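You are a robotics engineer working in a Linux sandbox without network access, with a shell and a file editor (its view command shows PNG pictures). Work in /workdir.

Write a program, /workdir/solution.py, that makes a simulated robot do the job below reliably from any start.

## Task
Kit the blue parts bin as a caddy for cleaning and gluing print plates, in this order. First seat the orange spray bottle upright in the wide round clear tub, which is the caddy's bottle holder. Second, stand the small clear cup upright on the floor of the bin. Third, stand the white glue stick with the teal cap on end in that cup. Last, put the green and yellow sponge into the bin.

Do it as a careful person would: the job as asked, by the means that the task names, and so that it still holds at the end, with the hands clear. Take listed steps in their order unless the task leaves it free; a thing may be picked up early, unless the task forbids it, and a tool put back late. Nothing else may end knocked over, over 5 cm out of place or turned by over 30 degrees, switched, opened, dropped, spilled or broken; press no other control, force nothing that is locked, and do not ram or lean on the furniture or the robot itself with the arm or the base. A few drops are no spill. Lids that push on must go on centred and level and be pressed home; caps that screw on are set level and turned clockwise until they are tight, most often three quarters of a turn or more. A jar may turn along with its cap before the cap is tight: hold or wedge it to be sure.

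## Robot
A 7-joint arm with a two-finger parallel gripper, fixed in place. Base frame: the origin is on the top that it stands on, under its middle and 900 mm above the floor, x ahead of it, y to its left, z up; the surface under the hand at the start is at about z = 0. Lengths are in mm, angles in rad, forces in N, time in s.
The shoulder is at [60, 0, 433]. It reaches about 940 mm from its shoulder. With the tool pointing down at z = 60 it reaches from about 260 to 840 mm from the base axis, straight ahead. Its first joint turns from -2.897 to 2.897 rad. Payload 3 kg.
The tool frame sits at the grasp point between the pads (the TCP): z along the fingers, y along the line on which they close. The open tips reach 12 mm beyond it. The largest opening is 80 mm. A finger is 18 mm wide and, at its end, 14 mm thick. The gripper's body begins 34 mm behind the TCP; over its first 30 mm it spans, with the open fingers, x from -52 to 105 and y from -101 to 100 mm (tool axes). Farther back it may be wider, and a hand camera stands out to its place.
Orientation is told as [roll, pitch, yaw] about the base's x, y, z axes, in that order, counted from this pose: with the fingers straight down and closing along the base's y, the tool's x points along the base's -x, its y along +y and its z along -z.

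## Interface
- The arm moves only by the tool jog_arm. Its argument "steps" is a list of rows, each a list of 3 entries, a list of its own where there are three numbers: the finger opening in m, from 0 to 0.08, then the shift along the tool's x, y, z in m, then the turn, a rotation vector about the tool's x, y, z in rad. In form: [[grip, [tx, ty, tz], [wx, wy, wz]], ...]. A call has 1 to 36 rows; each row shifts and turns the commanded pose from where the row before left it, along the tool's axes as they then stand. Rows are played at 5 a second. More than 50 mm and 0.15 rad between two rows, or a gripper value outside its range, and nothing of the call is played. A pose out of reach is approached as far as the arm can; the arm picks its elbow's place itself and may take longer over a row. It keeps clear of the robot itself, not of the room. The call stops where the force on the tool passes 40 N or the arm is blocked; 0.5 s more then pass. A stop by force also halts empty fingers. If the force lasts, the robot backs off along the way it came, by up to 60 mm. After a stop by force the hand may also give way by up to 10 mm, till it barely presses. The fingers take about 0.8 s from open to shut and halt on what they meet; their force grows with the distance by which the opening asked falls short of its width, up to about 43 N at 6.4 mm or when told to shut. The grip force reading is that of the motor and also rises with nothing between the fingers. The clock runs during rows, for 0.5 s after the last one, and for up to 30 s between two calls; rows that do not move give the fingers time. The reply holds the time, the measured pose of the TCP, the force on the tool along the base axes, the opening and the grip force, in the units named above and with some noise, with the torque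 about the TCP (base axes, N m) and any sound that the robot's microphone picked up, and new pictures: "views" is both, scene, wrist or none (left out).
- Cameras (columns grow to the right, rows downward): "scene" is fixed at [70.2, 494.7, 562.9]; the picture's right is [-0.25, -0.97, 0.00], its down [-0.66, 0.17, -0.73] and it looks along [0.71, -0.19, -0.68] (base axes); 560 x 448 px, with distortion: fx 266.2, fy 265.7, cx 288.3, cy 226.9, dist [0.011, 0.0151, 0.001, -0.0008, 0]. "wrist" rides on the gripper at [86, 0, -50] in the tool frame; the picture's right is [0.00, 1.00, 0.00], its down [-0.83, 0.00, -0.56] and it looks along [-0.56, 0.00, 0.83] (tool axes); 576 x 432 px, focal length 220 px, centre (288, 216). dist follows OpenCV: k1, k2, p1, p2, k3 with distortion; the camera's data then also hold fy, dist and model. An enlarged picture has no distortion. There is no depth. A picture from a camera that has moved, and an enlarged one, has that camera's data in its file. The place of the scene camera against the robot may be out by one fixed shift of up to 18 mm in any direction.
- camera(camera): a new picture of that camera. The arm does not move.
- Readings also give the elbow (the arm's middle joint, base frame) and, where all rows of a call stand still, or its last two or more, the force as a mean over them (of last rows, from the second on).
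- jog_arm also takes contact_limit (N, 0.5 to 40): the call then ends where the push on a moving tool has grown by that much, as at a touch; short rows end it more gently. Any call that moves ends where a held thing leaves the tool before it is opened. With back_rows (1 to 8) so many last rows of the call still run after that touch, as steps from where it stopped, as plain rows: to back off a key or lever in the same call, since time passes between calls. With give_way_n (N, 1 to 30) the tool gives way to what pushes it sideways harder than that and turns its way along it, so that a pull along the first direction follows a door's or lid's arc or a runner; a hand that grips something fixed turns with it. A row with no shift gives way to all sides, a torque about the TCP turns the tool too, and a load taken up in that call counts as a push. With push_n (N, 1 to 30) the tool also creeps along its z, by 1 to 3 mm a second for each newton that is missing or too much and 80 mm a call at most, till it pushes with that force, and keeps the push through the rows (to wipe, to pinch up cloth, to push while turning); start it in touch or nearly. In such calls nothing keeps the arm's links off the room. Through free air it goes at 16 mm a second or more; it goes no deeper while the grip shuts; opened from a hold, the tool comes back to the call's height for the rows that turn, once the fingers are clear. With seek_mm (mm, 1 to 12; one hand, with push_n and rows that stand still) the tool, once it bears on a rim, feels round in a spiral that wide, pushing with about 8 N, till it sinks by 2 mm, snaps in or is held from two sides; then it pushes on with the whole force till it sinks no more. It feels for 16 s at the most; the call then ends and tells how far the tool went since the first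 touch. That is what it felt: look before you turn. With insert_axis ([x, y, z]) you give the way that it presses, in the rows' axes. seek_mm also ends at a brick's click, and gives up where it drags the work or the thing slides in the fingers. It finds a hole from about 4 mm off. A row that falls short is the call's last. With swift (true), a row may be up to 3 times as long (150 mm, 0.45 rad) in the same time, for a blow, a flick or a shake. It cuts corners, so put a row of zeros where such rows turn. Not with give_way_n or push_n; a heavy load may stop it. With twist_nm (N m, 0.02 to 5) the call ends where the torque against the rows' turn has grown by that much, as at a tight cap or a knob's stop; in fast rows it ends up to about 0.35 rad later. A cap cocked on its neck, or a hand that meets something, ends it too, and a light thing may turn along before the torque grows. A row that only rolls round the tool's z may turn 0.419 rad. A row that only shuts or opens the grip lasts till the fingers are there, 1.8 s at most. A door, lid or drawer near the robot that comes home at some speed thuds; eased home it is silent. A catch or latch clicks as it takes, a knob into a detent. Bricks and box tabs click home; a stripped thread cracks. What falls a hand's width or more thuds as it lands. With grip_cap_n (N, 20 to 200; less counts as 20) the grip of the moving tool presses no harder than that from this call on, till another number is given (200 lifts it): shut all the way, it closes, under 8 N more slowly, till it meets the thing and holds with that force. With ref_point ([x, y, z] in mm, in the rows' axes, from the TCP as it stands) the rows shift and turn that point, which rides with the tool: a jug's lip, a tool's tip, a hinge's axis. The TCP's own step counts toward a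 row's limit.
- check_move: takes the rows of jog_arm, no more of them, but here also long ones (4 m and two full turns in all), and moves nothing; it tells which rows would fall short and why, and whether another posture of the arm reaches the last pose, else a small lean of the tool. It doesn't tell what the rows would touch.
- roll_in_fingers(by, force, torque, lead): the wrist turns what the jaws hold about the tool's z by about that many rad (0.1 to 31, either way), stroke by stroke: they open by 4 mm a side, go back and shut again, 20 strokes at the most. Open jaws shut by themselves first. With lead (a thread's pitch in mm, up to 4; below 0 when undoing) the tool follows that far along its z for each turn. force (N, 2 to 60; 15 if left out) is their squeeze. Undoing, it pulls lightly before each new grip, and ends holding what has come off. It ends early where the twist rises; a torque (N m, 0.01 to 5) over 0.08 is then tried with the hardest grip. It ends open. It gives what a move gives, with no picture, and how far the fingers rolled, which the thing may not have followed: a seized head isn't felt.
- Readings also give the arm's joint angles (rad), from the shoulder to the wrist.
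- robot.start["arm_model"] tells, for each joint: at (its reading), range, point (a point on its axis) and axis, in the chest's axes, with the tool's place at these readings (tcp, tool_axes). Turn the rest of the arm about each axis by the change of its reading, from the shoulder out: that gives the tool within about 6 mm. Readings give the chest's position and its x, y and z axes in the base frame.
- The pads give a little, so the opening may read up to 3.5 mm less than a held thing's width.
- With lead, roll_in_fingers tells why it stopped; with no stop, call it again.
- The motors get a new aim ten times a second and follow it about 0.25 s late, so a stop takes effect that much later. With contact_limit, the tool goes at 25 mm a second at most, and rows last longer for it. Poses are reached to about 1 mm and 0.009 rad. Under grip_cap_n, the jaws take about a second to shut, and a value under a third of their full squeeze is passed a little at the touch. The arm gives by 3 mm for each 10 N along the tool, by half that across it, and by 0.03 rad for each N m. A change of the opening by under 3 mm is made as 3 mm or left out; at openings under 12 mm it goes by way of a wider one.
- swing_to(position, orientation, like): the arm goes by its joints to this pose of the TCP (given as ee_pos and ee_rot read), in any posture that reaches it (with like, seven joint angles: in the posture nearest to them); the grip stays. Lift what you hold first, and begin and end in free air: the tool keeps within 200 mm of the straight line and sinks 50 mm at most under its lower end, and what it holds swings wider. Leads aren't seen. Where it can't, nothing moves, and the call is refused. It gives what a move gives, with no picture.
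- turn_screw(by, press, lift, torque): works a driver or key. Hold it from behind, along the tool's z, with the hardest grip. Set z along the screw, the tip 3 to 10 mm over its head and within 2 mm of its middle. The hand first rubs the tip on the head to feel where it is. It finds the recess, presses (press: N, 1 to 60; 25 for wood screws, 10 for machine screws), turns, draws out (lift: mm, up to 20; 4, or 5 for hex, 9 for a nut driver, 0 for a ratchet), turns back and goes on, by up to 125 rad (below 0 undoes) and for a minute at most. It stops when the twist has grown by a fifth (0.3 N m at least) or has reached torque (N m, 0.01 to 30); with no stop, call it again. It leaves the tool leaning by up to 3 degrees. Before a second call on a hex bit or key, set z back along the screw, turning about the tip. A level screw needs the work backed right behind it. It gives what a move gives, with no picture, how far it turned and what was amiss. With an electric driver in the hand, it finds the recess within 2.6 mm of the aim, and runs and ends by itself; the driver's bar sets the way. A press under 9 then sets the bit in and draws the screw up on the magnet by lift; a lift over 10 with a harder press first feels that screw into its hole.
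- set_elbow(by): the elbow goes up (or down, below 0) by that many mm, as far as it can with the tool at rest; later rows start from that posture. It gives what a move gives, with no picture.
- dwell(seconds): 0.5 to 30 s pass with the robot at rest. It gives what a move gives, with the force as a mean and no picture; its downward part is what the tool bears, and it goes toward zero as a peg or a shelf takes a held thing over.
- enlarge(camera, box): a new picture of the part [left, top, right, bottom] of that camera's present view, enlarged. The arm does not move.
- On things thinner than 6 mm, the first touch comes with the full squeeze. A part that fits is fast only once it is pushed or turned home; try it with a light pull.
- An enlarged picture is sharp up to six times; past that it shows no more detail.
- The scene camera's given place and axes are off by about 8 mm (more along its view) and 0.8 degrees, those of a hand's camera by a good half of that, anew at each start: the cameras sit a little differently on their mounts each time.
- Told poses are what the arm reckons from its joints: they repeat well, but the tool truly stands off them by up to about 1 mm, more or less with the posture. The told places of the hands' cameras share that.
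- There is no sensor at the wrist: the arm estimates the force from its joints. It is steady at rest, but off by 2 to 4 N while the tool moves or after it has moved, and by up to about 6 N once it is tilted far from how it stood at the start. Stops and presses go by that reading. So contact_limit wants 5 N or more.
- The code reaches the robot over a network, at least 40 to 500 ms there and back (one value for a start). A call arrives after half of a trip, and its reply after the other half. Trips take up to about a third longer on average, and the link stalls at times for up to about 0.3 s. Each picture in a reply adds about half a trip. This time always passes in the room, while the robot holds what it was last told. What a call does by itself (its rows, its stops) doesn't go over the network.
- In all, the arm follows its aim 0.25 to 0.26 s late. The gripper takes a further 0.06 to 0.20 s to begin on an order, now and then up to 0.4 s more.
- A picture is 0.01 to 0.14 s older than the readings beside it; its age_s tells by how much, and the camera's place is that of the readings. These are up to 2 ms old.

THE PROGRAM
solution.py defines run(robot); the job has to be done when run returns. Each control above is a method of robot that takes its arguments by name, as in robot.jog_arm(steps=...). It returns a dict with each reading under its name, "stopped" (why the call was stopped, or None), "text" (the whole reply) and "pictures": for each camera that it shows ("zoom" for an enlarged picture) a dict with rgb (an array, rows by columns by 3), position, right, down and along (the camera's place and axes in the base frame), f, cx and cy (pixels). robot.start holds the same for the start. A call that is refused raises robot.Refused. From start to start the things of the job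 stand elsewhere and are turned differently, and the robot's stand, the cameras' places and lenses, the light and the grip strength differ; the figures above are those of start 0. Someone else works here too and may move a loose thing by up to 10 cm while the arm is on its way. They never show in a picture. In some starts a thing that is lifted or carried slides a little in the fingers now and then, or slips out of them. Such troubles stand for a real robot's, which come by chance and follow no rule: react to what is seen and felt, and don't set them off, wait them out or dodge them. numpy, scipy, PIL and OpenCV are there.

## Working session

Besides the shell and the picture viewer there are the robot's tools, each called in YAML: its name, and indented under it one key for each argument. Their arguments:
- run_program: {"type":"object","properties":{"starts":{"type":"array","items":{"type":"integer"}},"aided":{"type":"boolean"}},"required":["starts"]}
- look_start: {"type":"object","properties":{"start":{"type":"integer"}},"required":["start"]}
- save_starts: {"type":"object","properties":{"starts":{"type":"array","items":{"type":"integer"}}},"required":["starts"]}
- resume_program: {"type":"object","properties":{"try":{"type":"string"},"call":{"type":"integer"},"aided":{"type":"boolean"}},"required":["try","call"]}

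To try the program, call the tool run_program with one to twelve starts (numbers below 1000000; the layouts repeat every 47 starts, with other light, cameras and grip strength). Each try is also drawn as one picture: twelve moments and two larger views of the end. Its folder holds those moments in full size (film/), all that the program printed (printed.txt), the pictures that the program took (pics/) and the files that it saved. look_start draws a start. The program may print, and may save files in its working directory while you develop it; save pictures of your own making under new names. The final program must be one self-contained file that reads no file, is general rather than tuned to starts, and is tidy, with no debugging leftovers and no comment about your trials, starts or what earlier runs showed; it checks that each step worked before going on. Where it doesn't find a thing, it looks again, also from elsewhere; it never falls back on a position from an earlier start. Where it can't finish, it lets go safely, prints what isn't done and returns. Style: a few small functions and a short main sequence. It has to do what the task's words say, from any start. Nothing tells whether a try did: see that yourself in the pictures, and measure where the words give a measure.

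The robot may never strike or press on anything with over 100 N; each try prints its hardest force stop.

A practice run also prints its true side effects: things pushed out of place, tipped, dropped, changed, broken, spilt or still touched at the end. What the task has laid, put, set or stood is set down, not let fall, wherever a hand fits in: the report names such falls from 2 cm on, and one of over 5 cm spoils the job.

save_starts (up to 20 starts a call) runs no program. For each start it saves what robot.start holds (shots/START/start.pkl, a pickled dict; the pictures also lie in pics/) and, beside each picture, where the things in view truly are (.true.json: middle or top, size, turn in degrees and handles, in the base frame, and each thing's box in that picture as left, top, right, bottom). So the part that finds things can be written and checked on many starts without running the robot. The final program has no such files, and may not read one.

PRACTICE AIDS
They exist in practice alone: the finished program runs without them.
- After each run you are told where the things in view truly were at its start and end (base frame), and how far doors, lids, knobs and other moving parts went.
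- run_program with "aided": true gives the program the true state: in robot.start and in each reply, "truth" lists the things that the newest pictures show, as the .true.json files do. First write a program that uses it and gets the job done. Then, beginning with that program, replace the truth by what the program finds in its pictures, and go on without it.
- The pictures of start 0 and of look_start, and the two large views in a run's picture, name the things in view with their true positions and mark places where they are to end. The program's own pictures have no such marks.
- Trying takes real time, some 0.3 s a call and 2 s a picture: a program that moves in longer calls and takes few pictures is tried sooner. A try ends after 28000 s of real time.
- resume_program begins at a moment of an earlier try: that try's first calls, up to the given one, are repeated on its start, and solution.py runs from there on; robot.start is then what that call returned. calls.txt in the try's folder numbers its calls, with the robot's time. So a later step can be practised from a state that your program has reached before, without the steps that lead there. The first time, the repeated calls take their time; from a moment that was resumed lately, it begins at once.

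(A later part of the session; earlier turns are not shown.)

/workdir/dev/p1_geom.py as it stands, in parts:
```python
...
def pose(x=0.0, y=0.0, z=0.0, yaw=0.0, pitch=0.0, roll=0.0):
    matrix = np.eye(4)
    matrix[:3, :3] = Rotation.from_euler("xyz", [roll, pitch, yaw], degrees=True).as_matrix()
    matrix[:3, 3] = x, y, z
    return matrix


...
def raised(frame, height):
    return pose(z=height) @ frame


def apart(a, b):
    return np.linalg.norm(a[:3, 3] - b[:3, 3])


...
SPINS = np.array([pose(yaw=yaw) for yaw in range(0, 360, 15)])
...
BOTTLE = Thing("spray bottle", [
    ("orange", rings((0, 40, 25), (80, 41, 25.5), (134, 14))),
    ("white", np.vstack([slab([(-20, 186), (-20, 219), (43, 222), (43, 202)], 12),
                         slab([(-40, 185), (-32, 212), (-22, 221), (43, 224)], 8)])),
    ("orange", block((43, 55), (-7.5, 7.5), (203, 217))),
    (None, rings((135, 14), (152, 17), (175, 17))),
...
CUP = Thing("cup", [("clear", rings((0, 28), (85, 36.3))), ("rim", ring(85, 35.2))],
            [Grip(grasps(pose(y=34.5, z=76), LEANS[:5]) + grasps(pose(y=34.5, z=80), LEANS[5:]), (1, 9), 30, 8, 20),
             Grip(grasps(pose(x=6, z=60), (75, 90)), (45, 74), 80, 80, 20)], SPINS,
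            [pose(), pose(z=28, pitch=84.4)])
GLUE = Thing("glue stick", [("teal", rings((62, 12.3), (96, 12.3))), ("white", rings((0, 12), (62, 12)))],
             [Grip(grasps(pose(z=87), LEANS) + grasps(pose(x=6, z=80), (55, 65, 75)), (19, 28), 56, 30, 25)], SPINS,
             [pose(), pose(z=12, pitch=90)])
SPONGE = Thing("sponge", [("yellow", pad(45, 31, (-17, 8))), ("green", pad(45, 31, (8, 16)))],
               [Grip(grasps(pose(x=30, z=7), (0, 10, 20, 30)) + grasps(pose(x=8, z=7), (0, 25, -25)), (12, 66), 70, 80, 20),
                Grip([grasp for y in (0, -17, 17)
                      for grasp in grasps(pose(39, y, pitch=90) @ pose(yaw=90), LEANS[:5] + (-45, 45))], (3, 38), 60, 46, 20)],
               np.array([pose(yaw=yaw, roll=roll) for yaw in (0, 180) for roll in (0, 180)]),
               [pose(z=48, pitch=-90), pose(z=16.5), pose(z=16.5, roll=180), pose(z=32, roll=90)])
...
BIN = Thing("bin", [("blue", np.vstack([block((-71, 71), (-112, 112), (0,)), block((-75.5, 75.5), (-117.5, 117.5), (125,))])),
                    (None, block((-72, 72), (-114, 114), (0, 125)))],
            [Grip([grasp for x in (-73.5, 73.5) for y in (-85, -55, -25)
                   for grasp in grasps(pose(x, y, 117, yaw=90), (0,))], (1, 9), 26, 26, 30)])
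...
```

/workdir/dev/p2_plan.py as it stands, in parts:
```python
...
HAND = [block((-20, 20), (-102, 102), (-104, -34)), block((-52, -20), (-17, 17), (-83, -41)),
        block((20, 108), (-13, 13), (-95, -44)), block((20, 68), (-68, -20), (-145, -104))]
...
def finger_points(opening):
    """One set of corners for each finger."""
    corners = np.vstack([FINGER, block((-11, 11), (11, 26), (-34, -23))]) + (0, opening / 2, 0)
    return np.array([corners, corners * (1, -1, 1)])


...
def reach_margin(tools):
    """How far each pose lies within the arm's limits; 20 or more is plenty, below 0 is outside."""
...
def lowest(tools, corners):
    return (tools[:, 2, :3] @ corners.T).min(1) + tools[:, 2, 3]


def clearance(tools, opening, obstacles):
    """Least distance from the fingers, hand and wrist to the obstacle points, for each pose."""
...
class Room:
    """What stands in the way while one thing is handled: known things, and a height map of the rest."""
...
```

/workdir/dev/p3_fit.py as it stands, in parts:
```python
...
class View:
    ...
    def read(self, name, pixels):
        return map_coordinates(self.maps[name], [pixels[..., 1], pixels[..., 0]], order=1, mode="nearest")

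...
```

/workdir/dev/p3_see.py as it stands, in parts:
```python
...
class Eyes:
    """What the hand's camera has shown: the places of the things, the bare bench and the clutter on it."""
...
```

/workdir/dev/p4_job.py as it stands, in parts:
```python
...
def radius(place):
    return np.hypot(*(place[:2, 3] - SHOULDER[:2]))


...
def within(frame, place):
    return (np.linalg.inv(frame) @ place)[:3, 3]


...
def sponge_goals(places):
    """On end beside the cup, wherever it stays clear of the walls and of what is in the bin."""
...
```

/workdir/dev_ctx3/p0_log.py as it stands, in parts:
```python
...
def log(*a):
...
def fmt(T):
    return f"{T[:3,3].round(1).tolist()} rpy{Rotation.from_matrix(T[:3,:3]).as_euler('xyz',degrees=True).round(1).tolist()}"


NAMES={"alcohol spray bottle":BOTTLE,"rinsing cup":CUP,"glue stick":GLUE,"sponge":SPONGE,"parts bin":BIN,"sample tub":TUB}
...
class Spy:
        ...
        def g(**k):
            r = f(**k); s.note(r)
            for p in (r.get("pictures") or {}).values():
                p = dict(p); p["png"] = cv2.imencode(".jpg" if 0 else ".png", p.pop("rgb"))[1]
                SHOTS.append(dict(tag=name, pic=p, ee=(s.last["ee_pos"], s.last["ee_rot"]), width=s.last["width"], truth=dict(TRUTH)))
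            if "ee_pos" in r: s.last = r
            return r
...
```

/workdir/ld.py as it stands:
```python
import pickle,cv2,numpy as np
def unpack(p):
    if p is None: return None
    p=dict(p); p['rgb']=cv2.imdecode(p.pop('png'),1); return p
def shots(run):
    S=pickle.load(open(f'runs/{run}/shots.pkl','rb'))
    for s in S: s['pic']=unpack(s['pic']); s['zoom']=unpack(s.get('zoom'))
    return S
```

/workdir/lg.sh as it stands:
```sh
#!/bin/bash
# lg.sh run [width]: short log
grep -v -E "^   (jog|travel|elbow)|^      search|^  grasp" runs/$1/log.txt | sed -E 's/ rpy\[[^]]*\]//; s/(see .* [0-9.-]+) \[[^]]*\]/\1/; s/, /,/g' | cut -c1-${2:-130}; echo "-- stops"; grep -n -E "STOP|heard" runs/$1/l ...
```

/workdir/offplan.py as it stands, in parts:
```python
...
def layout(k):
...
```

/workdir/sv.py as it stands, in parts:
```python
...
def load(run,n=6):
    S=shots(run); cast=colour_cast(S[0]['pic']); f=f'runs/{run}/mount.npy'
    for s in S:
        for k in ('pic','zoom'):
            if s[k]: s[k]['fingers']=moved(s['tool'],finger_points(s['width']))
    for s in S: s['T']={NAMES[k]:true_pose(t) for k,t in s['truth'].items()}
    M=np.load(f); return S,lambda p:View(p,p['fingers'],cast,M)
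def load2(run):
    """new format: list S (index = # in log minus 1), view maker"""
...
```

run_program:
  starts: [22,27,7,10,21,30]
  aided: true

```text
start 22: the program ran to its end; ended at 519 s after 240 calls; force stops 0; side effects: none; picture: runs/013_start22/film.png
truly, at the start (base frame, mm): alcohol spray bottle middle [486.0, 391.0, 112.0], turned 42.0 degrees; sample tub middle [636.0, 212.0, 45.0], turned -135.0 degrees; rinsing cup middle [430.0, 277.0, 43.0], turned -51.0 degrees; sample bin top [672.0, 247.0, 4.0], turned -45.0 degrees; glue stick middle [272.0, 331.0, 49.0], turned -8.0 degrees; sponge middle [327.0, 194.0, 16.0]; parts bin middle [672.0, 247.0, 63.0], turned -45.0 degrees; small spray bottle trigger middle [464.0, 371.0, 180.0], turned to -0.0 degrees (shut 0.0, open 20.0); chick figurine middle [532.0, 289.0, 20.0], turned -105.0 degrees; fox figurine middle [564.0, 327.0, 25.0], turned -145.0 degrees; sanding block middle [424.0, 113.0, 15.0], turned -47.0 degrees; penguin figurine middle [607.0, 368.0, 27.0], turned -115.0 degrees; printed box lid middle [552.0, 85.0, 11.0], turned -135.0 degrees; gnome figurine middle [648.0, 405.0, 37.0], turned -150.0 degrees
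truly, at the end (base frame, mm): alcohol spray bottle middle [630.0, 214.0, 120.0], turned -60.0 degrees; sample tub middle [636.0, 212.0, 45.0], turned -135.0 degrees; rinsing cup middle [699.0, 315.0, 47.0], turned -68.0 degrees; sample bin top [672.0, 247.0, 4.0], turned -45.0 degrees; glue stick middle [700.0, 314.0, 57.0], turned -64.0 degrees; sponge middle [724.0, 255.0, 52.0]; parts bin middle [672.0, 247.0, 63.0], turned -45.0 degrees; small spray bottle trigger middle [614.0, 240.0, 188.0], turned to -0.0 degrees (shut 0.0, open 20.0); penguin figurine middle [607.0, 368.0, 27.0], turned -115.0 degrees; fox figurine middle [564.0, 327.0, 25.0], turned -145.0 degrees; gnome figurine middle [648.0, 405.0, 37.0], turned -150.0 degrees; chick figurine middle [532.0, 289.0, 20.0], turned -105.0 degrees; owl figurine middle [684.0, 446.0, 30.0], turned -125.0 degrees; printed box lid middle [552.0, 85.0, 11.0], turned -135.0 degrees; scrap tin middle [661.0, 32.0, 30.0], turned -135.0 degrees; print offcut middle [670.0, 14.0, 9.0], turned -123.0 degrees
truly, parts that move: small spray bottle trigger turns from 0 (shut) to 20 (open) degrees: -0 at the start, -0 to -0 on the way, -0 at the end; kitchen scale tare button slides from 0 (shut) to 2 (open) mm: -0 at the start, -0 to -0 on the way, -0 at the end

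start 27: the program ran to its end; ended at 665 s after 328 calls; force stops 0; side effects: none; picture: runs/013_start27/film.png
truly, at the start (base frame, mm): alcohol spray bottle middle [313.0, 329.0, 112.0], turned 62.0 degrees; sample tub middle [778.0, 354.0, 45.0], turned -135.0 degrees; rinsing cup middle [515.0, 388.0, 43.0], turned 51.0 degrees; sample bin top [813.0, 389.0, 4.0], turned -45.0 degrees; glue stick middle [321.0, 229.0, 49.0], turned 122.0 degrees; sponge middle [629.0, 347.0, 16.0]; parts bin middle [813.0, 389.0, 63.0], turned -45.0 degrees; kitchen scale middle [470.0, 81.0, 9.0], turned -135.0 degrees; kitchen scale tare button middle [371.0, 103.0, 19.0], slid to -0.0 (shut 0.0, open 2.0); small spray bottle trigger middle [298.0, 302.0, 180.0], turned to -0.0 degrees (shut 0.0, open 20.0); cracked print middle [370.0, 2.0, 14.0], turned -155.0 degrees; toy sailboat middle [425.0, -51.0, 24.0], turned -125.0 degrees; squirrel figurine middle [611.0, 119.0, 28.0], turned 175.0 degrees; cracked print middle [314.0, 58.0, 17.0], turned -120.0 degrees; plastic scraper middle [521.0, 203.0, 6.0], turned -135.0 degrees; dryer lid middle [361.0, -219.0, 110.0], turned to -0.0 degrees (shut 0.0, open 100.0)
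truly, at the end (base frame, mm): alcohol spray bottle middle [811.0, 388.0, 120.0], turned -164.0 degrees; sample tub middle [807.0, 382.0, 45.0], turned -124.0 degrees; rinsing cup middle [708.0, 337.0, 47.0], turned 50.0 degrees; sample bin top [779.0, 368.0, 4.0], turned -45.0 degrees; glue stick middle [711.0, 340.0, 57.0], turned 92.0 degrees; sponge middle [617.0, 348.0, 16.0]; parts bin middle [779.0, 368.0, 63.0], turned -45.0 degrees; small spray bottle trigger middle [841.0, 396.0, 188.0], turned to -0.0 degrees (shut 0.0, open 20.0); chick figurine middle [673.0, 430.0, 20.0], turned -105.0 degrees; sanding block middle [566.0, 255.0, 15.0], turned -47.0 degrees; fox figurine middle [705.0, 468.0, 25.0], turned -145.0 degrees; printed box lid middle [686.0, 220.0, 11.0], turned -134.0 degrees; penguin figurine middle [748.0, 509.0, 27.0], turned -115.0 degrees; plastic scraper middle [521.0, 203.0, 6.0], turned -135.0 degrees; squirrel figurine middle [611.0, 119.0, 28.0], turned 175.0 degrees; gnome figurine middle [789.0, 547.0, 37.0], turned -150.0 degrees
truly, parts that move: kitchen scale tare button slides from 0 (shut) to 2 (open) mm: -0 at the start, -0 to -0 on the way, -0 at the end; small spray bottle trigger turns from 0 (shut) to 20 (open) degrees: -0 at the start, -0 to -0 on the way, -0 at the end; dryer lid turns from 0 (shut) to 100 (open) degrees: -0 at the start, -0 to -0 on the way, -0 at the end; green gear turns from 0 (shut) to 360 (open) degrees: -0 at the start, -0 to -0 on the way, -0 at the end; green gear turns from 0 (shut) to 360 (open) degrees: -0 at the start, -0 to -0 on the way, -0 at the end; green sun gear turns from 0 (shut) to 360 (open) degrees: 0 at the start, 0 to 0 on the way, 0 at the end; green gear turns from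 0 (shut) to 360 (open) degrees: -0 at the start, -0 to -0 on the way, -0 at the end
Stopped: the sponge did not get to its place
Not done: put the sponge into the bin

start 7: the program ran to its end; ended at 486 s after 216 calls; force stops 0; side effects: none; picture: runs/013_start7/film.png
truly, at the start (base frame, mm): alcohol spray bottle middle [463.0, 55.0, 112.0], turned 22.0 degrees; sample tub middle [650.0, -300.0, 45.0], turned 180.0 degrees; rinsing cup middle [644.0, -42.0, 43.0], turned -145.0 degrees; sample bin top [700.0, -300.0, 4.0], turned -90.0 degrees; glue stick middle [299.0, -19.0, 49.0], turned 5.0 degrees; sponge middle [522.0, -212.0, 16.0]; parts bin middle [700.0, -300.0, 63.0], turned -90.0 degrees; small spray bottle trigger middle [435.0, 43.0, 180.0], turned to -0.0 degrees (shut 0.0, open 20.0)
truly, at the end (base frame, mm): alcohol spray bottle middle [640.0, -305.0, 120.0], turned 60.0 degrees; sample tub middle [650.0, -300.0, 45.0], turned -180.0 degrees; rinsing cup middle [770.0, -271.0, 47.0], turned -176.0 degrees; sample bin top [700.0, -300.0, 4.0], turned -90.0 degrees; glue stick middle [768.0, -274.0, 57.0], turned 168.0 degrees; sponge middle [741.0, -333.0, 52.0]; parts bin middle [700.0, -300.0, 63.0], turned -90.0 degrees; small spray bottle trigger middle [625.0, -332.0, 188.0], turned to -0.0 degrees (shut 0.0, open 20.0); penguin figurine middle [739.0, -169.0, 27.0], turned -160.0 degrees; fox figurine middle [679.0, -168.0, 25.0], turned 170.0 degrees; gnome figurine middle [795.0, -172.0, 37.0], turned 165.0 degrees; chick figurine middle [630.0, -172.0, 20.0], turned -150.0 degrees; owl figurine middle [849.0, -168.0, 30.0], turned -170.0 degrees; printed box lid middle [500.0, -330.0, 11.0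], turned 180.0 degrees; print offcut middle [546.0, -426.0, 9.0], turned 180.0 degrees; scrap tin middle [540.0, -445.0, 30.0], turned 180.0 degrees
truly, parts that move: small spray bottle trigger turns from 0 (shut) to 20 (open) degrees: -0 at the start, -0 to -0 on the way, -0 at the end; kitchen scale tare button slides from 0 (shut) to 2 (open) mm: -0 at the start, -0 to -0 on the way, -0 at the end

start 10: the program ran to its end; ended at 491 s after 236 calls; force stops 0; side effects: none; picture: runs/013_start10/film.png
truly, at the start (base frame, mm): alcohol spray bottle middle [279.0, 188.0, 112.0], turned -112.0 degrees; sample tub middle [636.0, 212.0, 45.0], turned -135.0 degrees; rinsing cup middle [488.0, 515.0, 43.0], turned 106.0 degrees; glue stick middle [233.0, 245.0, 49.0], turned 53.0 degrees; sponge middle [437.0, 255.0, 16.0]; parts bin middle [672.0, 248.0, 63.0], turned -45.0 degrees; small spray bottle trigger middle [290.0, 216.0, 180.0], turned to -0.0 degrees (shut 0.0, open 20.0); chick figurine middle [532.0, 289.0, 20.0], turned -105.0 degrees; sanding block middle [424.0, 113.0, 15.0], turned -47.0 degrees; fox figurine middle [563.0, 327.0, 25.0], turned -145.0 degrees; penguin figurine middle [606.0, 368.0, 27.0], turned -115.0 degrees
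truly, at the end (base frame, mm): alcohol spray bottle middle [630.0, 219.0, 120.0], turned -75.0 degrees; sample tub middle [636.0, 212.0, 45.0], turned -135.0 degrees; rinsing cup middle [698.0, 315.0, 47.0], turned 75.0 degrees; glue stick middle [366.0, 275.0, 13.0], turned -41.0 degrees; sponge middle [437.0, 255.0, 16.0]; parts bin middle [672.0, 248.0, 63.0], turned -45.0 degrees; chick figurine middle [532.0, 289.0, 20.0], turned -105.0 degrees; fox figurine middle [563.0, 327.0, 25.0], turned -145.0 degrees; sanding block middle [424.0, 113.0, 15.0], turned -47.0 degrees; penguin figurine middle [606.0, 368.0, 27.0], turned -115.0 degrees; plastic scraper middle [380.0, 62.0, 6.0], turned -135.0 degrees; gnome figurine middle [648.0, 405.0, 37.0], turned -150.0 degrees; printed box lid middle [552.0, 85.0, 11.0], turned -135.0 degrees; owl figurine middle [684.0, 446.0, 30.0], turned -125.0 degrees; squirrel figurine middle [470.0, -23.0, 28.0], turned 175.0 degrees
truly, parts that move: small spray bottle trigger turns from 0 (shut) to 20 (open) degrees: -0 at the start, -0 to -0 on the way, -0 at the end; kitchen scale tare button slides from 0 (shut) to 2 (open) mm: -0 at the start, -0 to -0 on the way, -0 at the end
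Stopped: the glue stick did not get to its place
Not done: stand the glue stick in the cup
Not done: put the sponge into the bin

start 21: the program ran to its end; ended at 459 s after 189 calls; force stops 0; side effects: none; picture: runs/013_start21/film.png
truly, at the start (base frame, mm): alcohol spray bottle middle [765.0, -52.0, 112.0], turned 31.0 degrees; sample tub middle [700.0, -300.0, 45.0], turned 180.0 degrees; rinsing cup middle [921.0, -35.0, 43.0], turned 69.0 degrees; sample bin top [750.0, -300.0, 4.0], turned -90.0 degrees; glue stick middle [297.0, -130.0, 49.0], turned 89.0 degrees; sponge middle [590.0, -200.0, 16.0]; parts bin middle [750.0, -300.0, 63.0], turned -90.0 degrees; plastic scraper middle [412.0, -225.0, 6.0], turned 180.0 degrees; kitchen scale tare button middle [235.0, -189.0, 19.0], slid to -0.0 (shut 0.0, open 2.0); kitchen scale middle [290.0, -275.0, 9.0], turned 180.0 degrees; sanding block middle [480.0, -220.0, 15.0], turned -92.0 degrees
truly, at the end (base frame, mm): alcohol spray bottle middle [694.0, -305.0, 120.0], turned 60.0 degrees; sample tub middle [700.0, -300.0, 45.0], turned 180.0 degrees; rinsing cup middle [945.0, -91.0, 43.0], turned 69.0 degrees; sample bin top [750.0, -300.0, 4.0], turned -90.0 degrees; glue stick middle [297.0, -130.0, 49.0], turned 89.0 degrees; sponge middle [590.0, -200.0, 16.0]; parts bin middle [750.0, -300.0, 63.0], turned -90.0 degrees; gnome figurine middle [845.0, -172.0, 37.0], turned 165.0 degrees; owl figurine middle [899.0, -168.0, 30.0], turned -170.0 degrees; penguin figurine middle [789.0, -169.0, 27.0], turned -160.0 degrees; small spray bottle trigger middle [678.0, -331.0, 188.0], turned to -0.0 degrees (shut 0.0, open 20.0); fox figurine middle [729.0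, -168.0, 25.0], turned 170.0 degrees; chick figurine middle [680.0, -172.0, 20.0], turned -150.0 degrees; plywood tile middle [1095.0, -268.0, 3.0], turned 180.0 degrees; cracked beehive figurine middle [1150.0, -211.0, 22.0], turned -38.0 degrees
truly, parts that move: kitchen scale tare button slides from 0 (shut) to 2 (open) mm: -0 at the start, -0 to -0 on the way, -0 at the end; small spray bottle trigger turns from 0 (shut) to 20 (open) degrees: -0 at the start, -0 to -0 on the way, -0 at the end
Stopped: the cup did not get to its place
Not done: stand the cup in the bin
Not done: stand the glue stick in the cup
Not done: put the sponge into the bin

start 30: the program ran to its end; ended at 598 s after 240 calls; force stops 0; side effects: none; picture: runs/013_start30/film.png
truly, at the start (base frame, mm): alcohol spray bottle middle [597.0, 698.0, 112.0], turned 178.0 degrees; sample tub middle [778.0, 354.0, 45.0], turned -135.0 degrees; rinsing cup middle [462.0, 434.0, 43.0], turned 27.0 degrees; sample bin top [813.0, 389.0, 4.0], turned -45.0 degrees; glue stick middle [282.0, 158.0, 49.0], turned 139.0 degrees; sponge middle [595.0, 393.0, 16.0]; parts bin middle [813.0, 389.0, 63.0], turned -45.0 degrees
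truly, at the end (base frame, mm): alcohol spray bottle middle [818.0, 395.0, 120.0], turned -151.0 degrees; sample tub middle [815.0, 389.0, 45.0], turned -132.0 degrees; rinsing cup middle [710.0, 336.0, 47.0], turned 5.0 degrees; glue stick middle [712.0, 339.0, 57.0], turned 3.0 degrees; sponge middle [764.0, 308.0, 52.0]; parts bin middle [779.0, 367.0, 63.0], turned -45.0 degrees; small spray bottle trigger middle [845.0, 410.0, 188.0], turned to -0.0 degrees (shut 0.0, open 20.0); fox figurine middle [705.0, 468.0, 25.0], turned -145.0 degrees; chick figurine middle [673.0, 430.0, 20.0], turned -105.0 degrees; penguin figurine middle [748.0, 509.0, 27.0], turned -115.0 degrees; gnome figurine middle [789.0, 547.0, 37.0], turned -150.0 degrees; printed box lid middle [686.0, 220.0, 11.0], turned -134.0 degrees; owl figurine middle [825.0, 588.0, 30.0], turned -125.0 degrees; scrap tin middle [803.0, 173.0, 30.0], turned -135.0 degrees; sanding block middle [566.0, 255.0, 15.0], turned -47.0 degrees; print offcut middle [812.0, 156.0, 9.0], turned -123.0 degrees
truly, parts that move: green sun gear turns from 0 (shut) to 360 (open) degrees: 0 at the start, 0 to 0 on the way, 0 at the end; kitchen scale tare button slides from 0 (shut) to 2 (open) mm: -0 at the start, -0 to -0 on the way, -0 at the end; green gear turns from 0 (shut) to 360 (open) degrees: -0 at the start, -0 to -0 on the way, -0 at the end; green gear turns from 0 (shut) to 360 (open) degrees: -0 at the start, -0 to -0 on the way, -0 at the end; green gear turns from 0 (shut) to 360 (open) degrees: -0 at the start, -0 to -0 on the way, -0 at the end; small spray bottle trigger turns from 0 (shut) to 20 (open) degrees: -0 at the start, -0 to -0 on the way, -0 at the end; dryer lid turns from 0 (shut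) to 100 (open) degrees: -0 at the start, -0 to -0 on the way, -0 at the end; green planet carrier turns from 0 (shut) to 360 (open) degrees: 0 at the start, 0 to 0 on the way, 0 at the end
```

```bash
cd /workdir && ./lg.sh 013_start27 150 | grep -v "study \(bin\|tub\)" | head -75
```

```text
bin [820.0,387.7,0.0] [0.53]
bin [818.8,392.2,-0.0] [0.78]
mount [ 4.95 -1.62  6.93  1.14 -0.86 -0.87]
see #10 survey spray bottle 0.51 err [0.5,1.6,-0.0] yaw -1.0
see #10 survey cup 0.64 err [0.9,0.6,0.0]
see #10 survey glue stick 0.43 err [0.9,1.7,0.0]
see #10 survey sponge 0.51 err [1.9,-0.5,0.5] yaw -0.4
see #14 near by tub 0.56 err [0.1,0.9,0.0]
see #15 confirm bin 0.64 err [0.7,1.2,0.0] yaw -0.3
see #16 confirm bin 0.51 err [0.7,1.2,0.0] yaw 0.0
GRIP bin 3.0
plan spray bottle take 1.0 leave 1.1 direct 2.1 13
see #20 confirm spray bottle 0.70 err [-0.3,-1.0,-0.0] yaw 0.9
see #21 confirm spray bottle 0.66 err [-0.0,-0.3,-0.0] yaw -0.1
GRIP spray bottle 24.0
see #22 sag spray bottle 0.68 err [1.0,-0.3,1.0] yaw 0.9 -1.0
see #23 sag spray bottle 0.66 err [-0.0,-0.3,-0.0] yaw 0.9 -1.0
set down spray bottle [749.8,330.4,213.0] short by -3.0 room [80.1 82.7]
   carry heights [26,26,26,26,26,26,26,26,26,26,26,26,77,111,111,111,111,111,111,111,151,151,151,151,151,151,151,151,151,151,151,151,151,151,151,151]
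see #26 study spray bottle 0.47 err [-0.6,0.7,0.0] yaw -0.6
plan cup take 1.0 leave 3.1 direct 4.1 1
see #27 confirm cup 0.66 err [1.0,1.4,0.0]
see #28 confirm cup 0.14 err [-9.5,-54.8,0.0]
see #31 study cup 0.09 err [7.0,-38.5,0.0]
see #31 near by cup 0.69 err [0.4,1.0,0.0]
see #31 tilted cup 0.70 err [0.7,1.3,0.4]
see #31 tilted cup 0.71 err [0.8,1.7,0.2]
see #31 tilted cup 0.71 err [0.8,1.7,0.2]
plan cup take 1.0 leave 3.1 direct 4.1 1
see #32 confirm cup 0.69 err [0.7,1.2,0.0]
see #33 confirm cup 0.70 err [1.2,1.8,0.0]
GRIP cup 5.0
see #34 sag cup 0.60 err [-2.8,-0.2,2.0] tilt 2 -1.0
see #35 sag cup 0.50 err [-3.8,-0.2,-3.5] tilt 5 9.5
SLID cup
see #38 study cup 0.70 err [0.2,0.7,0.0]
plan cup take 1.0 leave 3.1 direct 4.1 1
see #39 confirm cup 0.66 err [1.3,0.9,0.0]
see #40 confirm cup 0.64 err [1.7,1.2,0.0]
GRIP cup 4.6
see #41 sag cup 0.49 err [-2.3,2.2,3.5] tilt 2 -2.5
see #42 sag cup 0.46 err [-2.3,3.2,3.0] tilt 5 2.0
set down cup [724.2,308.3,80.0] short by 13.0 room [-14.   7.]
   carry heights [26,26,26,35,58,78,151,151,151,151,151,151,151,151]
see #45 study spray bottle 0.47 err [-0.8,0.4,0.0] yaw -0.6
see #45 study cup 0.39 err [1.9,1.5,-0.0]
see #45 near by cup 0.42 err [1.1,-0.4,0.0]
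see #45 tilted cup 0.45 err [-3.6,2.4,3.2]
see #45 tilted cup 0.45 err [-3.6,2.4,3.2]
see #45 tilted cup 0.45 err [-3.6,2.4,3.2]
plan glue stick take 1.0 leave 3.2 direct 4.2 0
see #46 confirm glue stick 0.55 err [-0.1,0.7,0.0]
see #47 confirm glue stick 0.44 err [-0.0,0.2,0.0]
GRIP glue stick 25.1
see #48 sag glue stick 0.42 err [-0.0,0.2,-3.5] 3.5
see #49 sag glue stick 0.57 err [-0.0,0.2,-2.0] 2.0
set down glue stick [709.9,337.5,95.0] short by -2.0 room [1.  6.8]
   carry heights [46,46,46,46,46,46,46,38,36,32,58,66,105,106,106,106,151,151,151,151,151,151,151,151,151]
see #52 study spray bottle 0.47 err [-0.9,0.7,0.0] yaw -0.4
see #52 study cup 0.44 err [1.3,0.2,-0.0]
see #52 study glue stick 0.59 err [0.3,0.3,0.0]
plan sponge take 14.1 leave inf direct inf 0
see #55 study sponge 0.56 err [0.7,-0.2,0.5] yaw -0.3
plan sponge take 8.4 leave inf direct inf 0
see #58 study sponge 0.55 err [0.7,-0.3,0.5] yaw -0.2
plan sponge take 8.5 leave inf direct inf 0
see #61 study sponge 0.56 err [0.6,-0.2,0.5] yaw -0.2
plan sponge take 8.4 leave inf direct inf 0
see #64 study sponge 0.56 err [0.8,-0.5,0.5] yaw -0.2
plan sponge take 8.5 leave inf direct inf 0
see #67 study sponge 0.56 err [0.7,-0.4,0.5] yaw -0.2
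plan sponge take 8.5 leave inf direct inf 0
see #70 study sponge 0.57 err [0.6,-0.1,0.5] yaw -0.2
plan sponge take 8.5 leave inf direct inf 0
see #73 study sponge 0.56 err [0.8,-0.3,0.5] yaw -0.2
```

```bash
cd /workdir && ./lg.sh 013_start10 150 | grep -v "study \(bin\|tub\)" | awk 'NR>8' | head -62; ./lg.sh 013_start10 | sed -n '/-- stops/,$p'; echo; ./lg.sh 013_start21 150 | grep -v "study \(bin\|tub\)" | awk 'NR>16' | head -22
```

```text
plan spray bottle take 1.1 leave 1.0 direct 2.1 10
see #15 confirm spray bottle 0.66 err [-1.7,-2.2,-0.0] yaw 0.6
see #16 confirm spray bottle 0.62 err [-1.1,-0.7,-0.0] yaw 0.6
GRIP spray bottle 24.0
see #17 sag spray bottle 0.54 err [-0.2,-0.7,8.5] yaw -0.4 -8.5
see #18 sag spray bottle 0.54 err [-0.2,-0.7,2.5] yaw -0.4 -2.5
set down spray bottle [631.3,210.5,213.0] short by -3.0 room [76.9 79.7]
   carry heights [26,26,26,46,46,58,98,106,106,106,106,106,151,151,151,151,151,151,151,151,151,151]
see #21 study spray bottle 0.49 err [-0.4,-0.6,-0.0] yaw 0.8
plan cup take 1.0 leave 3.1 direct 4.1 0
see #22 confirm cup 0.57 err [-1.8,0.0,0.0]
see #23 confirm cup 0.55 err [-1.9,-0.1,0.0]
GRIP cup 4.1
see #24 sag cup 0.41 err [-1.9,0.9,2.5] tilt 2 -2.5
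see #25 sag cup 0.48 err [-1.9,2.9,4.5] tilt 4 0.5
set down cup [698.0,284.0,80.0] short by 13.0 room [-12.3   7. ]
   carry heights [26,26,26,26,26,26,30,106,106,151,151,151,151,151,151,151,151,151]
see #28 study spray bottle 0.49 err [-0.4,-0.9,-0.0] yaw 0.8
see #28 study cup 0.51 err [0.0,-0.1,0.0]
plan glue stick take 1.0 leave 3.4 direct 4.5 2
see #29 confirm glue stick 0.60 err [-0.9,-0.4,0.0]
see #30 confirm glue stick 0.56 err [-0.9,-0.5,0.0]
GRIP glue stick 25.0
see #31 sag glue stick 0.65 err [0.1,-0.5,-3.5] 3.5
see #32 sag glue stick 0.74 err [-0.9,-0.5,-2.0] 2.0
set down glue stick [698.0,314.9,95.0] short by 0.0 room [-0.6  6.4]
   carry heights [56,56,56,52,27,26,26,26,26,26,26,26,43,58,58,59,128,128,128,128,151,151,151,151,151,151,151,151,151]
LOST glue stick
see #35 study glue stick 0.01 err [56.6,35.4,35.0] tilt 90
see #35 near by glue stick 0.75 err [0.6,1.1,-1.0] tilt 90
see #35 tilted glue stick 0.76 err [0.1,0.9,-1.2] tilt 90
see #35 tilted glue stick 0.76 err [0.2,1.0,-1.3] tilt 90
see #35 tilted glue stick 0.33 err [-35.3,-36.9,-13.4] tilt 90
plan glue stick take inf leave 3.4 direct inf 0
see #38 study glue stick 0.78 err [0.9,1.8,-1.0] tilt 90
plan glue stick take inf leave 3.4 direct inf 0
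see #41 study glue stick 0.79 err [0.9,1.6,-1.0] tilt 90
plan glue stick take inf leave 3.4 direct inf 0
see #44 study glue stick 0.79 err [1.1,1.6,-1.0] tilt 90
plan glue stick take inf leave 3.4 direct inf 0
see #47 study glue stick 0.78 err [0.8,1.6,-1.0] tilt 90
plan glue stick take inf leave 3.4 direct inf 0
see #50 study glue stick 0.78 err [0.8,1.6,-1.0] tilt 90
plan glue stick take inf leave 3.4 direct inf 0
see #53 study glue stick 0.79 err [0.8,1.4,-1.0] tilt 90
plan glue stick take inf leave 3.4 direct inf 0
see #56 study glue stick 0.79 err [1.0,1.9,-1.0] tilt 90
plan glue stick take inf leave 3.4 direct inf 0
see #59 study glue stick 0.79 err [1.1,1.6,-1.0] tilt 90
-- stops
70:   jog 6 {'contact_limit': 8} t=159.4 p=[632.1, 210.7, 212.6] F=[-1.4, -2.1, -1.7] w=24.0 ff=29.9 STOP stopped in row 6: the force on the tool changed by as much as was asked; the commanded pose no
147:   jog 32 {} t=287.2 p=[432.4, 326.2, 145.7] F=[-0.6, -1.7, 2.0] w=4.6 ff=0.1 STOP stopped in row 20: the held thing left the tool; the commanded pose is now the measured one
-- stops
70:   jog 6 {'contact_limit': 8} t=159.4 p=[632.1, 210.7, 212.6] F=[-1.4, -2.1, -1.7] w=24.0 ff=29.9 STOP stopped in row 6: the force on the tool changed by as much as was asked; the commanded pose no
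147:   jog 32 {} t=287.2 p=[432.4, 326.2, 145.7] F=[-0.6, -1.7, 2.0] w=4.6 ff=0.1 STOP stopped in row 20: the held thing left the tool; the commanded pose is now the measured one

see #21 study spray bottle 0.42 err [1.9,1.3,0.0] yaw 0.1
see #21 near by spray bottle 0.35 err [2.7,1.3,-4.0] yaw 0.9
see #21 tilted spray bottle 0.45 err [2.5,0.3,1.4] yaw 1.2
see #21 tilted spray bottle 0.45 err [3.1,1.3,1.4] yaw 0.7
see #21 tilted spray bottle 0.32 err [8.8,10.3,-3.5] yaw -175.9
plan cup take 1.7 leave 4.2 direct inf 0
   spots [[-252.0,-134.0],[-318.0,-110.0],[-264.0,-62.0]]
  staged 9.1 20 [1.7]
see #22 confirm cup 0.56 err [2.5,-0.0,0.0]
see #23 confirm cup 0.25 err [-34.6,67.2,0.0]
see #26 study cup 0.04 err [-20.5,63.6,0.0]
see #26 near by cup 0.71 err [1.4,-0.2,0.0]
see #26 tilted cup 0.73 err [0.7,-0.0,1.4]
see #26 tilted cup 0.73 err [0.7,-0.0,1.4]
see #26 tilted cup 0.73 err [0.7,-0.0,1.4]
plan cup take inf leave 4.2 direct inf 0
see #29 study cup 0.72 err [1.0,-0.0,0.0]
plan cup take inf leave 4.2 direct inf 0
see #32 study cup 0.72 err [1.5,-0.2,0.0]
plan cup take inf leave 4.2 direct inf 0
see #35 study cup 0.72 err [0.7,0.4,0.0]
plan cup take inf leave 4.2 direct inf 0
```

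```bash
cd /workdir && grep "^see" runs/013_start27/log.txt | sed -n '/#52/p;/#55/p' | cut -c1-120; cat > t17.py <<'E'
from offplan import *
import re
def state(run,upto=10**9):
    S,V=load2(run); b,h,P=[s for s in S if s['tag']=='maps'][0]['data']
    N={x.name:x for x in NAMES.values()}; e=Eyes.__new__(Eyes); e.places={N[k]:v for k,v in P.items()}; e.bare=b; e.clutter=h; e.snags=[]
    for l in open(f'runs/{run}/log.txt'):
        m=re.match(r'see #(\d+) (study|near by|confirm) (.*) ([0-9.]+) \[(.*?)\] rpy\[(.*?)\]',l)
        if m and int(m[1])<=upto and float(m[4])>0.3:
            r=eval(m[6]); e.places[N[m[3]]]=pose(*eval(m[5]),r[2],r[1],r[0])
    return e
def why(room,tools,opening):
    return np.c_[reach_margin(tools),reach_margin(raised(tools,40))+8,lowest(tools,np.vstack(HAND))-3,lowest(tools,np.vstack(finger_points(opening)))-1,clearance(tools,opening,room.points)-1]
np.set_printoptions(suppress=True,precision=1,linewidth=200)
if __name__=='__main__':
    e=state('013_start27'); P=e.places; I=np.linalg.inv(P[BIN])
    for t,p in P.items(): print(t.name,fmt(I@p))
    goals=sponge_goals(P); print(len(goals)); room=Room(e,SPONGE); g=SPONGE.grips[1]
    res=[]
    for i,gr in enumerate(g.grasps):
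        w=why(room,raised(goals@gr,17),g.parting); k=w.min(1).argmax(); res.append((w[k].min(),i,w[k],fmt(I@goals[k])))
    for r in sorted(res,key=lambda r:-r[0])[:4]: print(r)
    e=state('013_start10'); P=e.places; room=Room(e,GLUE); g=GLUE.grips[0]; print(fmt(P[GLUE]))
    for i,gr in list(enumerate(g.grasps))[-6:]:
        w=why(room,P[GLUE]@SPINS@gr,g.opening); k=w.min(1).argmax(); print(i,w[k])
    e=state('013_start21'); P=e.places; room=Room(e,CUP); g=CUP.grips[0]; print(fmt(P[CUP]))
    for i,gr in list(enumerate(g.grasps))[-8:]:
        w=why(room,P[CUP]@SPINS@gr,g.opening); k=w.min(1).argmax(); print(i,w[k])
E
python3 t17.py
```

```text
see #52 study bin 0.52 [780.1, 368.5, -0.0] rpy[0.0, 0.0, -44.4] err [1.1, 0.5, 0.0] yaw 0.6
see #52 study spray bottle 0.47 [802.9, 386.7, 8.0] rpy[0.0, 0.0, 15.6] err [-0.9, 0.7, 0.0] yaw -0.4
see #52 study cup 0.44 [709.3, 337.2, 4.0] rpy[0.0, 0.0, 7.4] err [1.3, 0.2, -0.0]
see #52 study glue stick 0.59 [711.3, 340.3, 8.0] rpy[0.0, 0.0, -11.6] err [0.3, 0.3, 0.0]
see #52 study tub 0.49 [807.7, 381.6, 4.0] rpy[0.0, 0.0, -21.3] err [0.7, -0.4, 0.0]
see #55 study sponge 0.56 [617.7, 347.8, 16.5] rpy[0.0, 0.0, 58.3] err [0.7, -0.2, 0.5] yaw -0.3
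bin [0.0, 0.0, 0.0] rpy[0.0, 0.0, 0.0]
spray bottle [3.6, 29.0, 8.0] rpy[0.0, 0.0, 60.0]
cup [-28.7, -71.9, 4.0] rpy[0.0, 0.0, 51.8]
glue stick [-29.4, -68.3, 8.0] rpy[0.0, 0.0, 32.8]
sponge [-101.8, -128.3, 16.5] rpy[0.0, 0.0, 102.5]
tub [10.6, 28.7, 4.0] rpy[0.0, 0.0, 23.1]
45
(np.float64(-0.13580989837646484), 22, array([ 49.6,  57.7, 129.6,  93.4,  -0.1]), '[32.0, -66.0, 52.0] rpy[-15.0, -90.0, 0.0]')
(np.float64(-0.13580989837646484), 23, array([ 28.7,  37. , 135. ,  93.4,  -0.1]), '[32.0, -66.0, 52.0] rpy[-15.0, -90.0, 0.0]')
(np.float64(-0.20270276069641113), 15, array([ 41.4,  59. , 139. ,  95. ,  -0.2]), '[36.0, -66.0, 52.0] rpy[-150.0, -90.0, 0.0]')
(np.float64(-0.20270276069641113), 28, array([ 41.4,  59. , 139. ,  95. ,  -0.2]), '[36.0, -66.0, 52.0] rpy[30.0, -90.0, 0.0]')
[398.2, 313.2, 12.0] rpy[130.3, 90.0, 0.0]
26 [-38.5 -28.8 -22.6 -18.5  10. ]
27 [-38.5 -28.8 -22.6 -18.5  10. ]
28 [-19.8 -10.1 -17.4 -18.1   8. ]
29 [-19.8 -10.1 -17.4 -18.1   8. ]
30 [-6.8  6.6 29.5  2.8  4.7]
31 [-6.8  6.6 41.1  2.8  4.7]
[945.5, -91.4, 0.0] rpy[0.0, 0.0, -1.7]
18 [-32.3  -2.3  80.8  63.4  18.8]
19 [-32.3  -2.3  51.1  63.4  18.8]
20 [-33.7  -4.2  51.1  63.4  46. ]
21 [-33.7  -5.5  80.8  63.4  62.2]
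22 [-20.3   4.8  69.2  63.4  22.6]
23 [-20.3   4.8  31.7  63.4  22.6]
24 [-20.3   6.7  31.7  63.4  32.7]
25 [-20.3   6.7  69.2  63.4  46.3]
```

```bash
cd /workdir && cat > t18.py <<'E'
from offplan import *
rng=np.random.default_rng(0); R=[]; 
for k in range(47):
    P=layout(k).places; I=np.linalg.inv(P[BIN]); rs=[]
    for _ in range(400):
        a=rng.uniform(0,7*np.pi*2/7); d=rng.uniform(55,95); p=pose(d*np.cos(a),d*np.sin(a))@P[CUP]; x,y,_=within(P[BIN],p)
        if x<-365 or (x>-190 and -130<y<210) or (x>-175 and y<-200): continue
        if any(apart(p,P[t])<m for t,m in ((BOTTLE,85),(GLUE,55),(SPONGE,85)) if t in P): continue
        rs.append(radius(p))
    rs=np.array(rs); R.append([(rs>m).mean() for m in (865,885,903,933)])
    if R[-1][0]>0: print(k,round(radius(P[CUP])),within(P[BIN],P[CUP]).round(),np.round(R[-1],2))
print(np.mean(R,0))
print(sorted(round(radius(layout(k).places[BOTTLE])) for k in range(47))[-8:], sorted(round(radius(layout(k).places[GLUE])) for k in range(47))[-8:])
E
python3 t18.py; grep -c "" /dev/null; for r in runs/011* runs/012* runs/013*; do python3 - "$r" <<'E'
import sys,re
r=sys.argv[1]; t=open(r+'/log.txt').read()
m=re.findall(r'(MOVED[^\n]*)',t)
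print(r[5:],[x[:70] for x in m], re.findall(r'(?:LOST|SLID) \w+',t))
E
done
```

```text
1 780 [-330.  119.    0.] [0.03 0.   0.   0.  ]
2 784 [-283.  -24.    0.] [0.07 0.   0.   0.  ]
4 772 [-221.  163.    0.] [0. 0. 0. 0.]
5 845 [-370.  152.    0.] [0.48 0.32 0.17 0.01]
11 859 [-243.  167.    0.] [0.5  0.45 0.38 0.13]
15 855 [-240.  141.    0.] [0.5  0.44 0.38 0.09]
16 830 [-231.  122.    0.] [0.4  0.26 0.1  0.  ]
17 860 [-332.  116.    0.] [0.4  0.33 0.26 0.08]
21 862 [-265.  171.    0.] [0.6  0.47 0.38 0.1 ]
23 821 [-311.  161.    0.] [0.31 0.14 0.03 0.  ]
24 865 [-363.  158.    0.] [0.51 0.43 0.33 0.13]
25 780 [-233.  172.    0.] [0.05 0.   0.   0.  ]
26 821 [-274.  214.    0.] [0.32 0.17 0.04 0.  ]
35 866 [-221.  158.    0.] [0.49 0.45 0.4  0.19]
36 782 [-277.  124.    0.] [0.02 0.   0.   0.  ]
37 843 [-350.  202.    0.] [0.48 0.36 0.22 0.01]
41 836 [-211.  191.    0.] [0.46 0.34 0.18 0.  ]
42 856 [-332.  195.    0.] [0.51 0.43 0.36 0.09]
46 793 [-228.  135.    0.] [0.13 0.   0.   0.  ]
[0.13314281 0.09756534 0.06875571 0.01773134]
[620, 642, 649, 661, 677, 707, 713, 876] [490, 491, 493, 517, 531, 569, 577, 591]
0
011_start10 [] ['LOST cup']
011_start14 [] []
011_start21 [] ['LOST cup']
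011_start22 [] []
011_start24 ['MOVED tub [259.7, -672.4, 4.0] rpy[0.0, 0.0, 135.0] [260.0, -677.0, 4.', 'MOVED sponge [310.0, -523.0, 16.0] rpy[0.0, 0.0, 6.4] [311.0, -519.0, '] ['LOST glue']
011_start27 ['MOVED tub [743.4, 330.7, 4.0] rpy[0.0, 0.0, -135.0] [748.0, 330.0, 4.0', 'MOVED sponge [629.0, 347.0, 16.0] rpy[0.0, 0.0, 55.1] [616.0, 348.0, 1', 'MOVED tub [802.7, 384.7, 4.0] rpy[0.0, 0.0, -132.0] [806.0, 380.0, 4.0'] []
011_start30 ['MOVED tub [743.4, 330.7, 4.0] rpy[0.0, 0.0, -135.0] [748.0, 330.0, 4.0', 'MOVED tub [802.7, 384.7, 4.0] rpy[0.0, 0.0, -133.0] [806.0, 382.0, 4.0'] []
011_start35 [] []
011_start38 ['MOVED spray bottle [593.9, -296.8, 8.0] rpy[0.0, 0.0, -105.0] [589.9, '] []
011_start42 [] ['LOST glue']
011_start45 [] []
011_start6 [] ['LOST cup']
012_start14 [] []
012_start22 [] ['SLID glue', 'LOST sponge']
013_start10 [] ['LOST glue']
013_start21 [] []
013_start22 [] ['SLID spray']
013_start27 [] ['SLID cup']
013_start30 [] []
013_start7 [] []
```

```bash
cd /workdir && cat > t19.py <<'E'
from sv import *
for r in sorted(glob.glob('runs/01[0-9]*/shots.pkl')):
    S=pickle.load(open(r,'rb')); out=[]; last={}
    for s in S:
        for n,t in (s.get('truth') or {}).items() if isinstance(s.get('truth'),dict) else []:
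            if 'centre' not in t or n not in NAMES: continue
            c=np.array(t['centre']); 
            if n not in last: last[n]=c; continue
            if last[n] is not None and np.linalg.norm(c-last[n])>4:
                d=c-last[n]
                if abs(d[2])<2 and 30<np.linalg.norm(d)<110: out.append(f"{n} r{np.hypot(last[n][0]-60,last[n][1]):.0f}->{np.hypot(c[0]-60,c[1]):.0f} d{np.linalg.norm(d):.0f}")
                last[n]=None
    print(r[5:-10],out)
E
python3 t19.py
```

```text
010_start10 []
010_start27 ['sample tub r801->764 d38', 'parts bin r848->807 d40']
010_start3 ['sample tub r741->705 d39', 'parts bin r786->746 d41', 'rinsing cup r738->723 d59']
010_start30 ['rinsing cup r592->624 d33']
010_start37 ['rinsing cup r843->802 d83']
010_start5 []
011_start10 []
011_start14 []
011_start21 []
011_start22 []
011_start24 ['sample tub r741->706 d38', 'parts bin r786->746 d40']
011_start27 ['sample tub r801->763 d38', 'parts bin r848->806 d41']
011_start30 ['sample tub r801->763 d38', 'parts bin r848->807 d41']
011_start35 []
011_start38 []
011_start42 []
011_start45 []
011_start6 []
012_start14 ['rinsing cup r477->526 d82']
012_start22 ['rinsing cup r462->462 d58']
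013_start10 []
013_start21 ['rinsing cup r862->890 d61']
013_start22 []
013_start27 ['sample tub r801->764 d38', 'parts bin r848->808 d40', 'rinsing cup r598->640 d55']
013_start30 ['sample tub r801->762 d39', 'parts bin r848->807 d40']
013_start7 []
```

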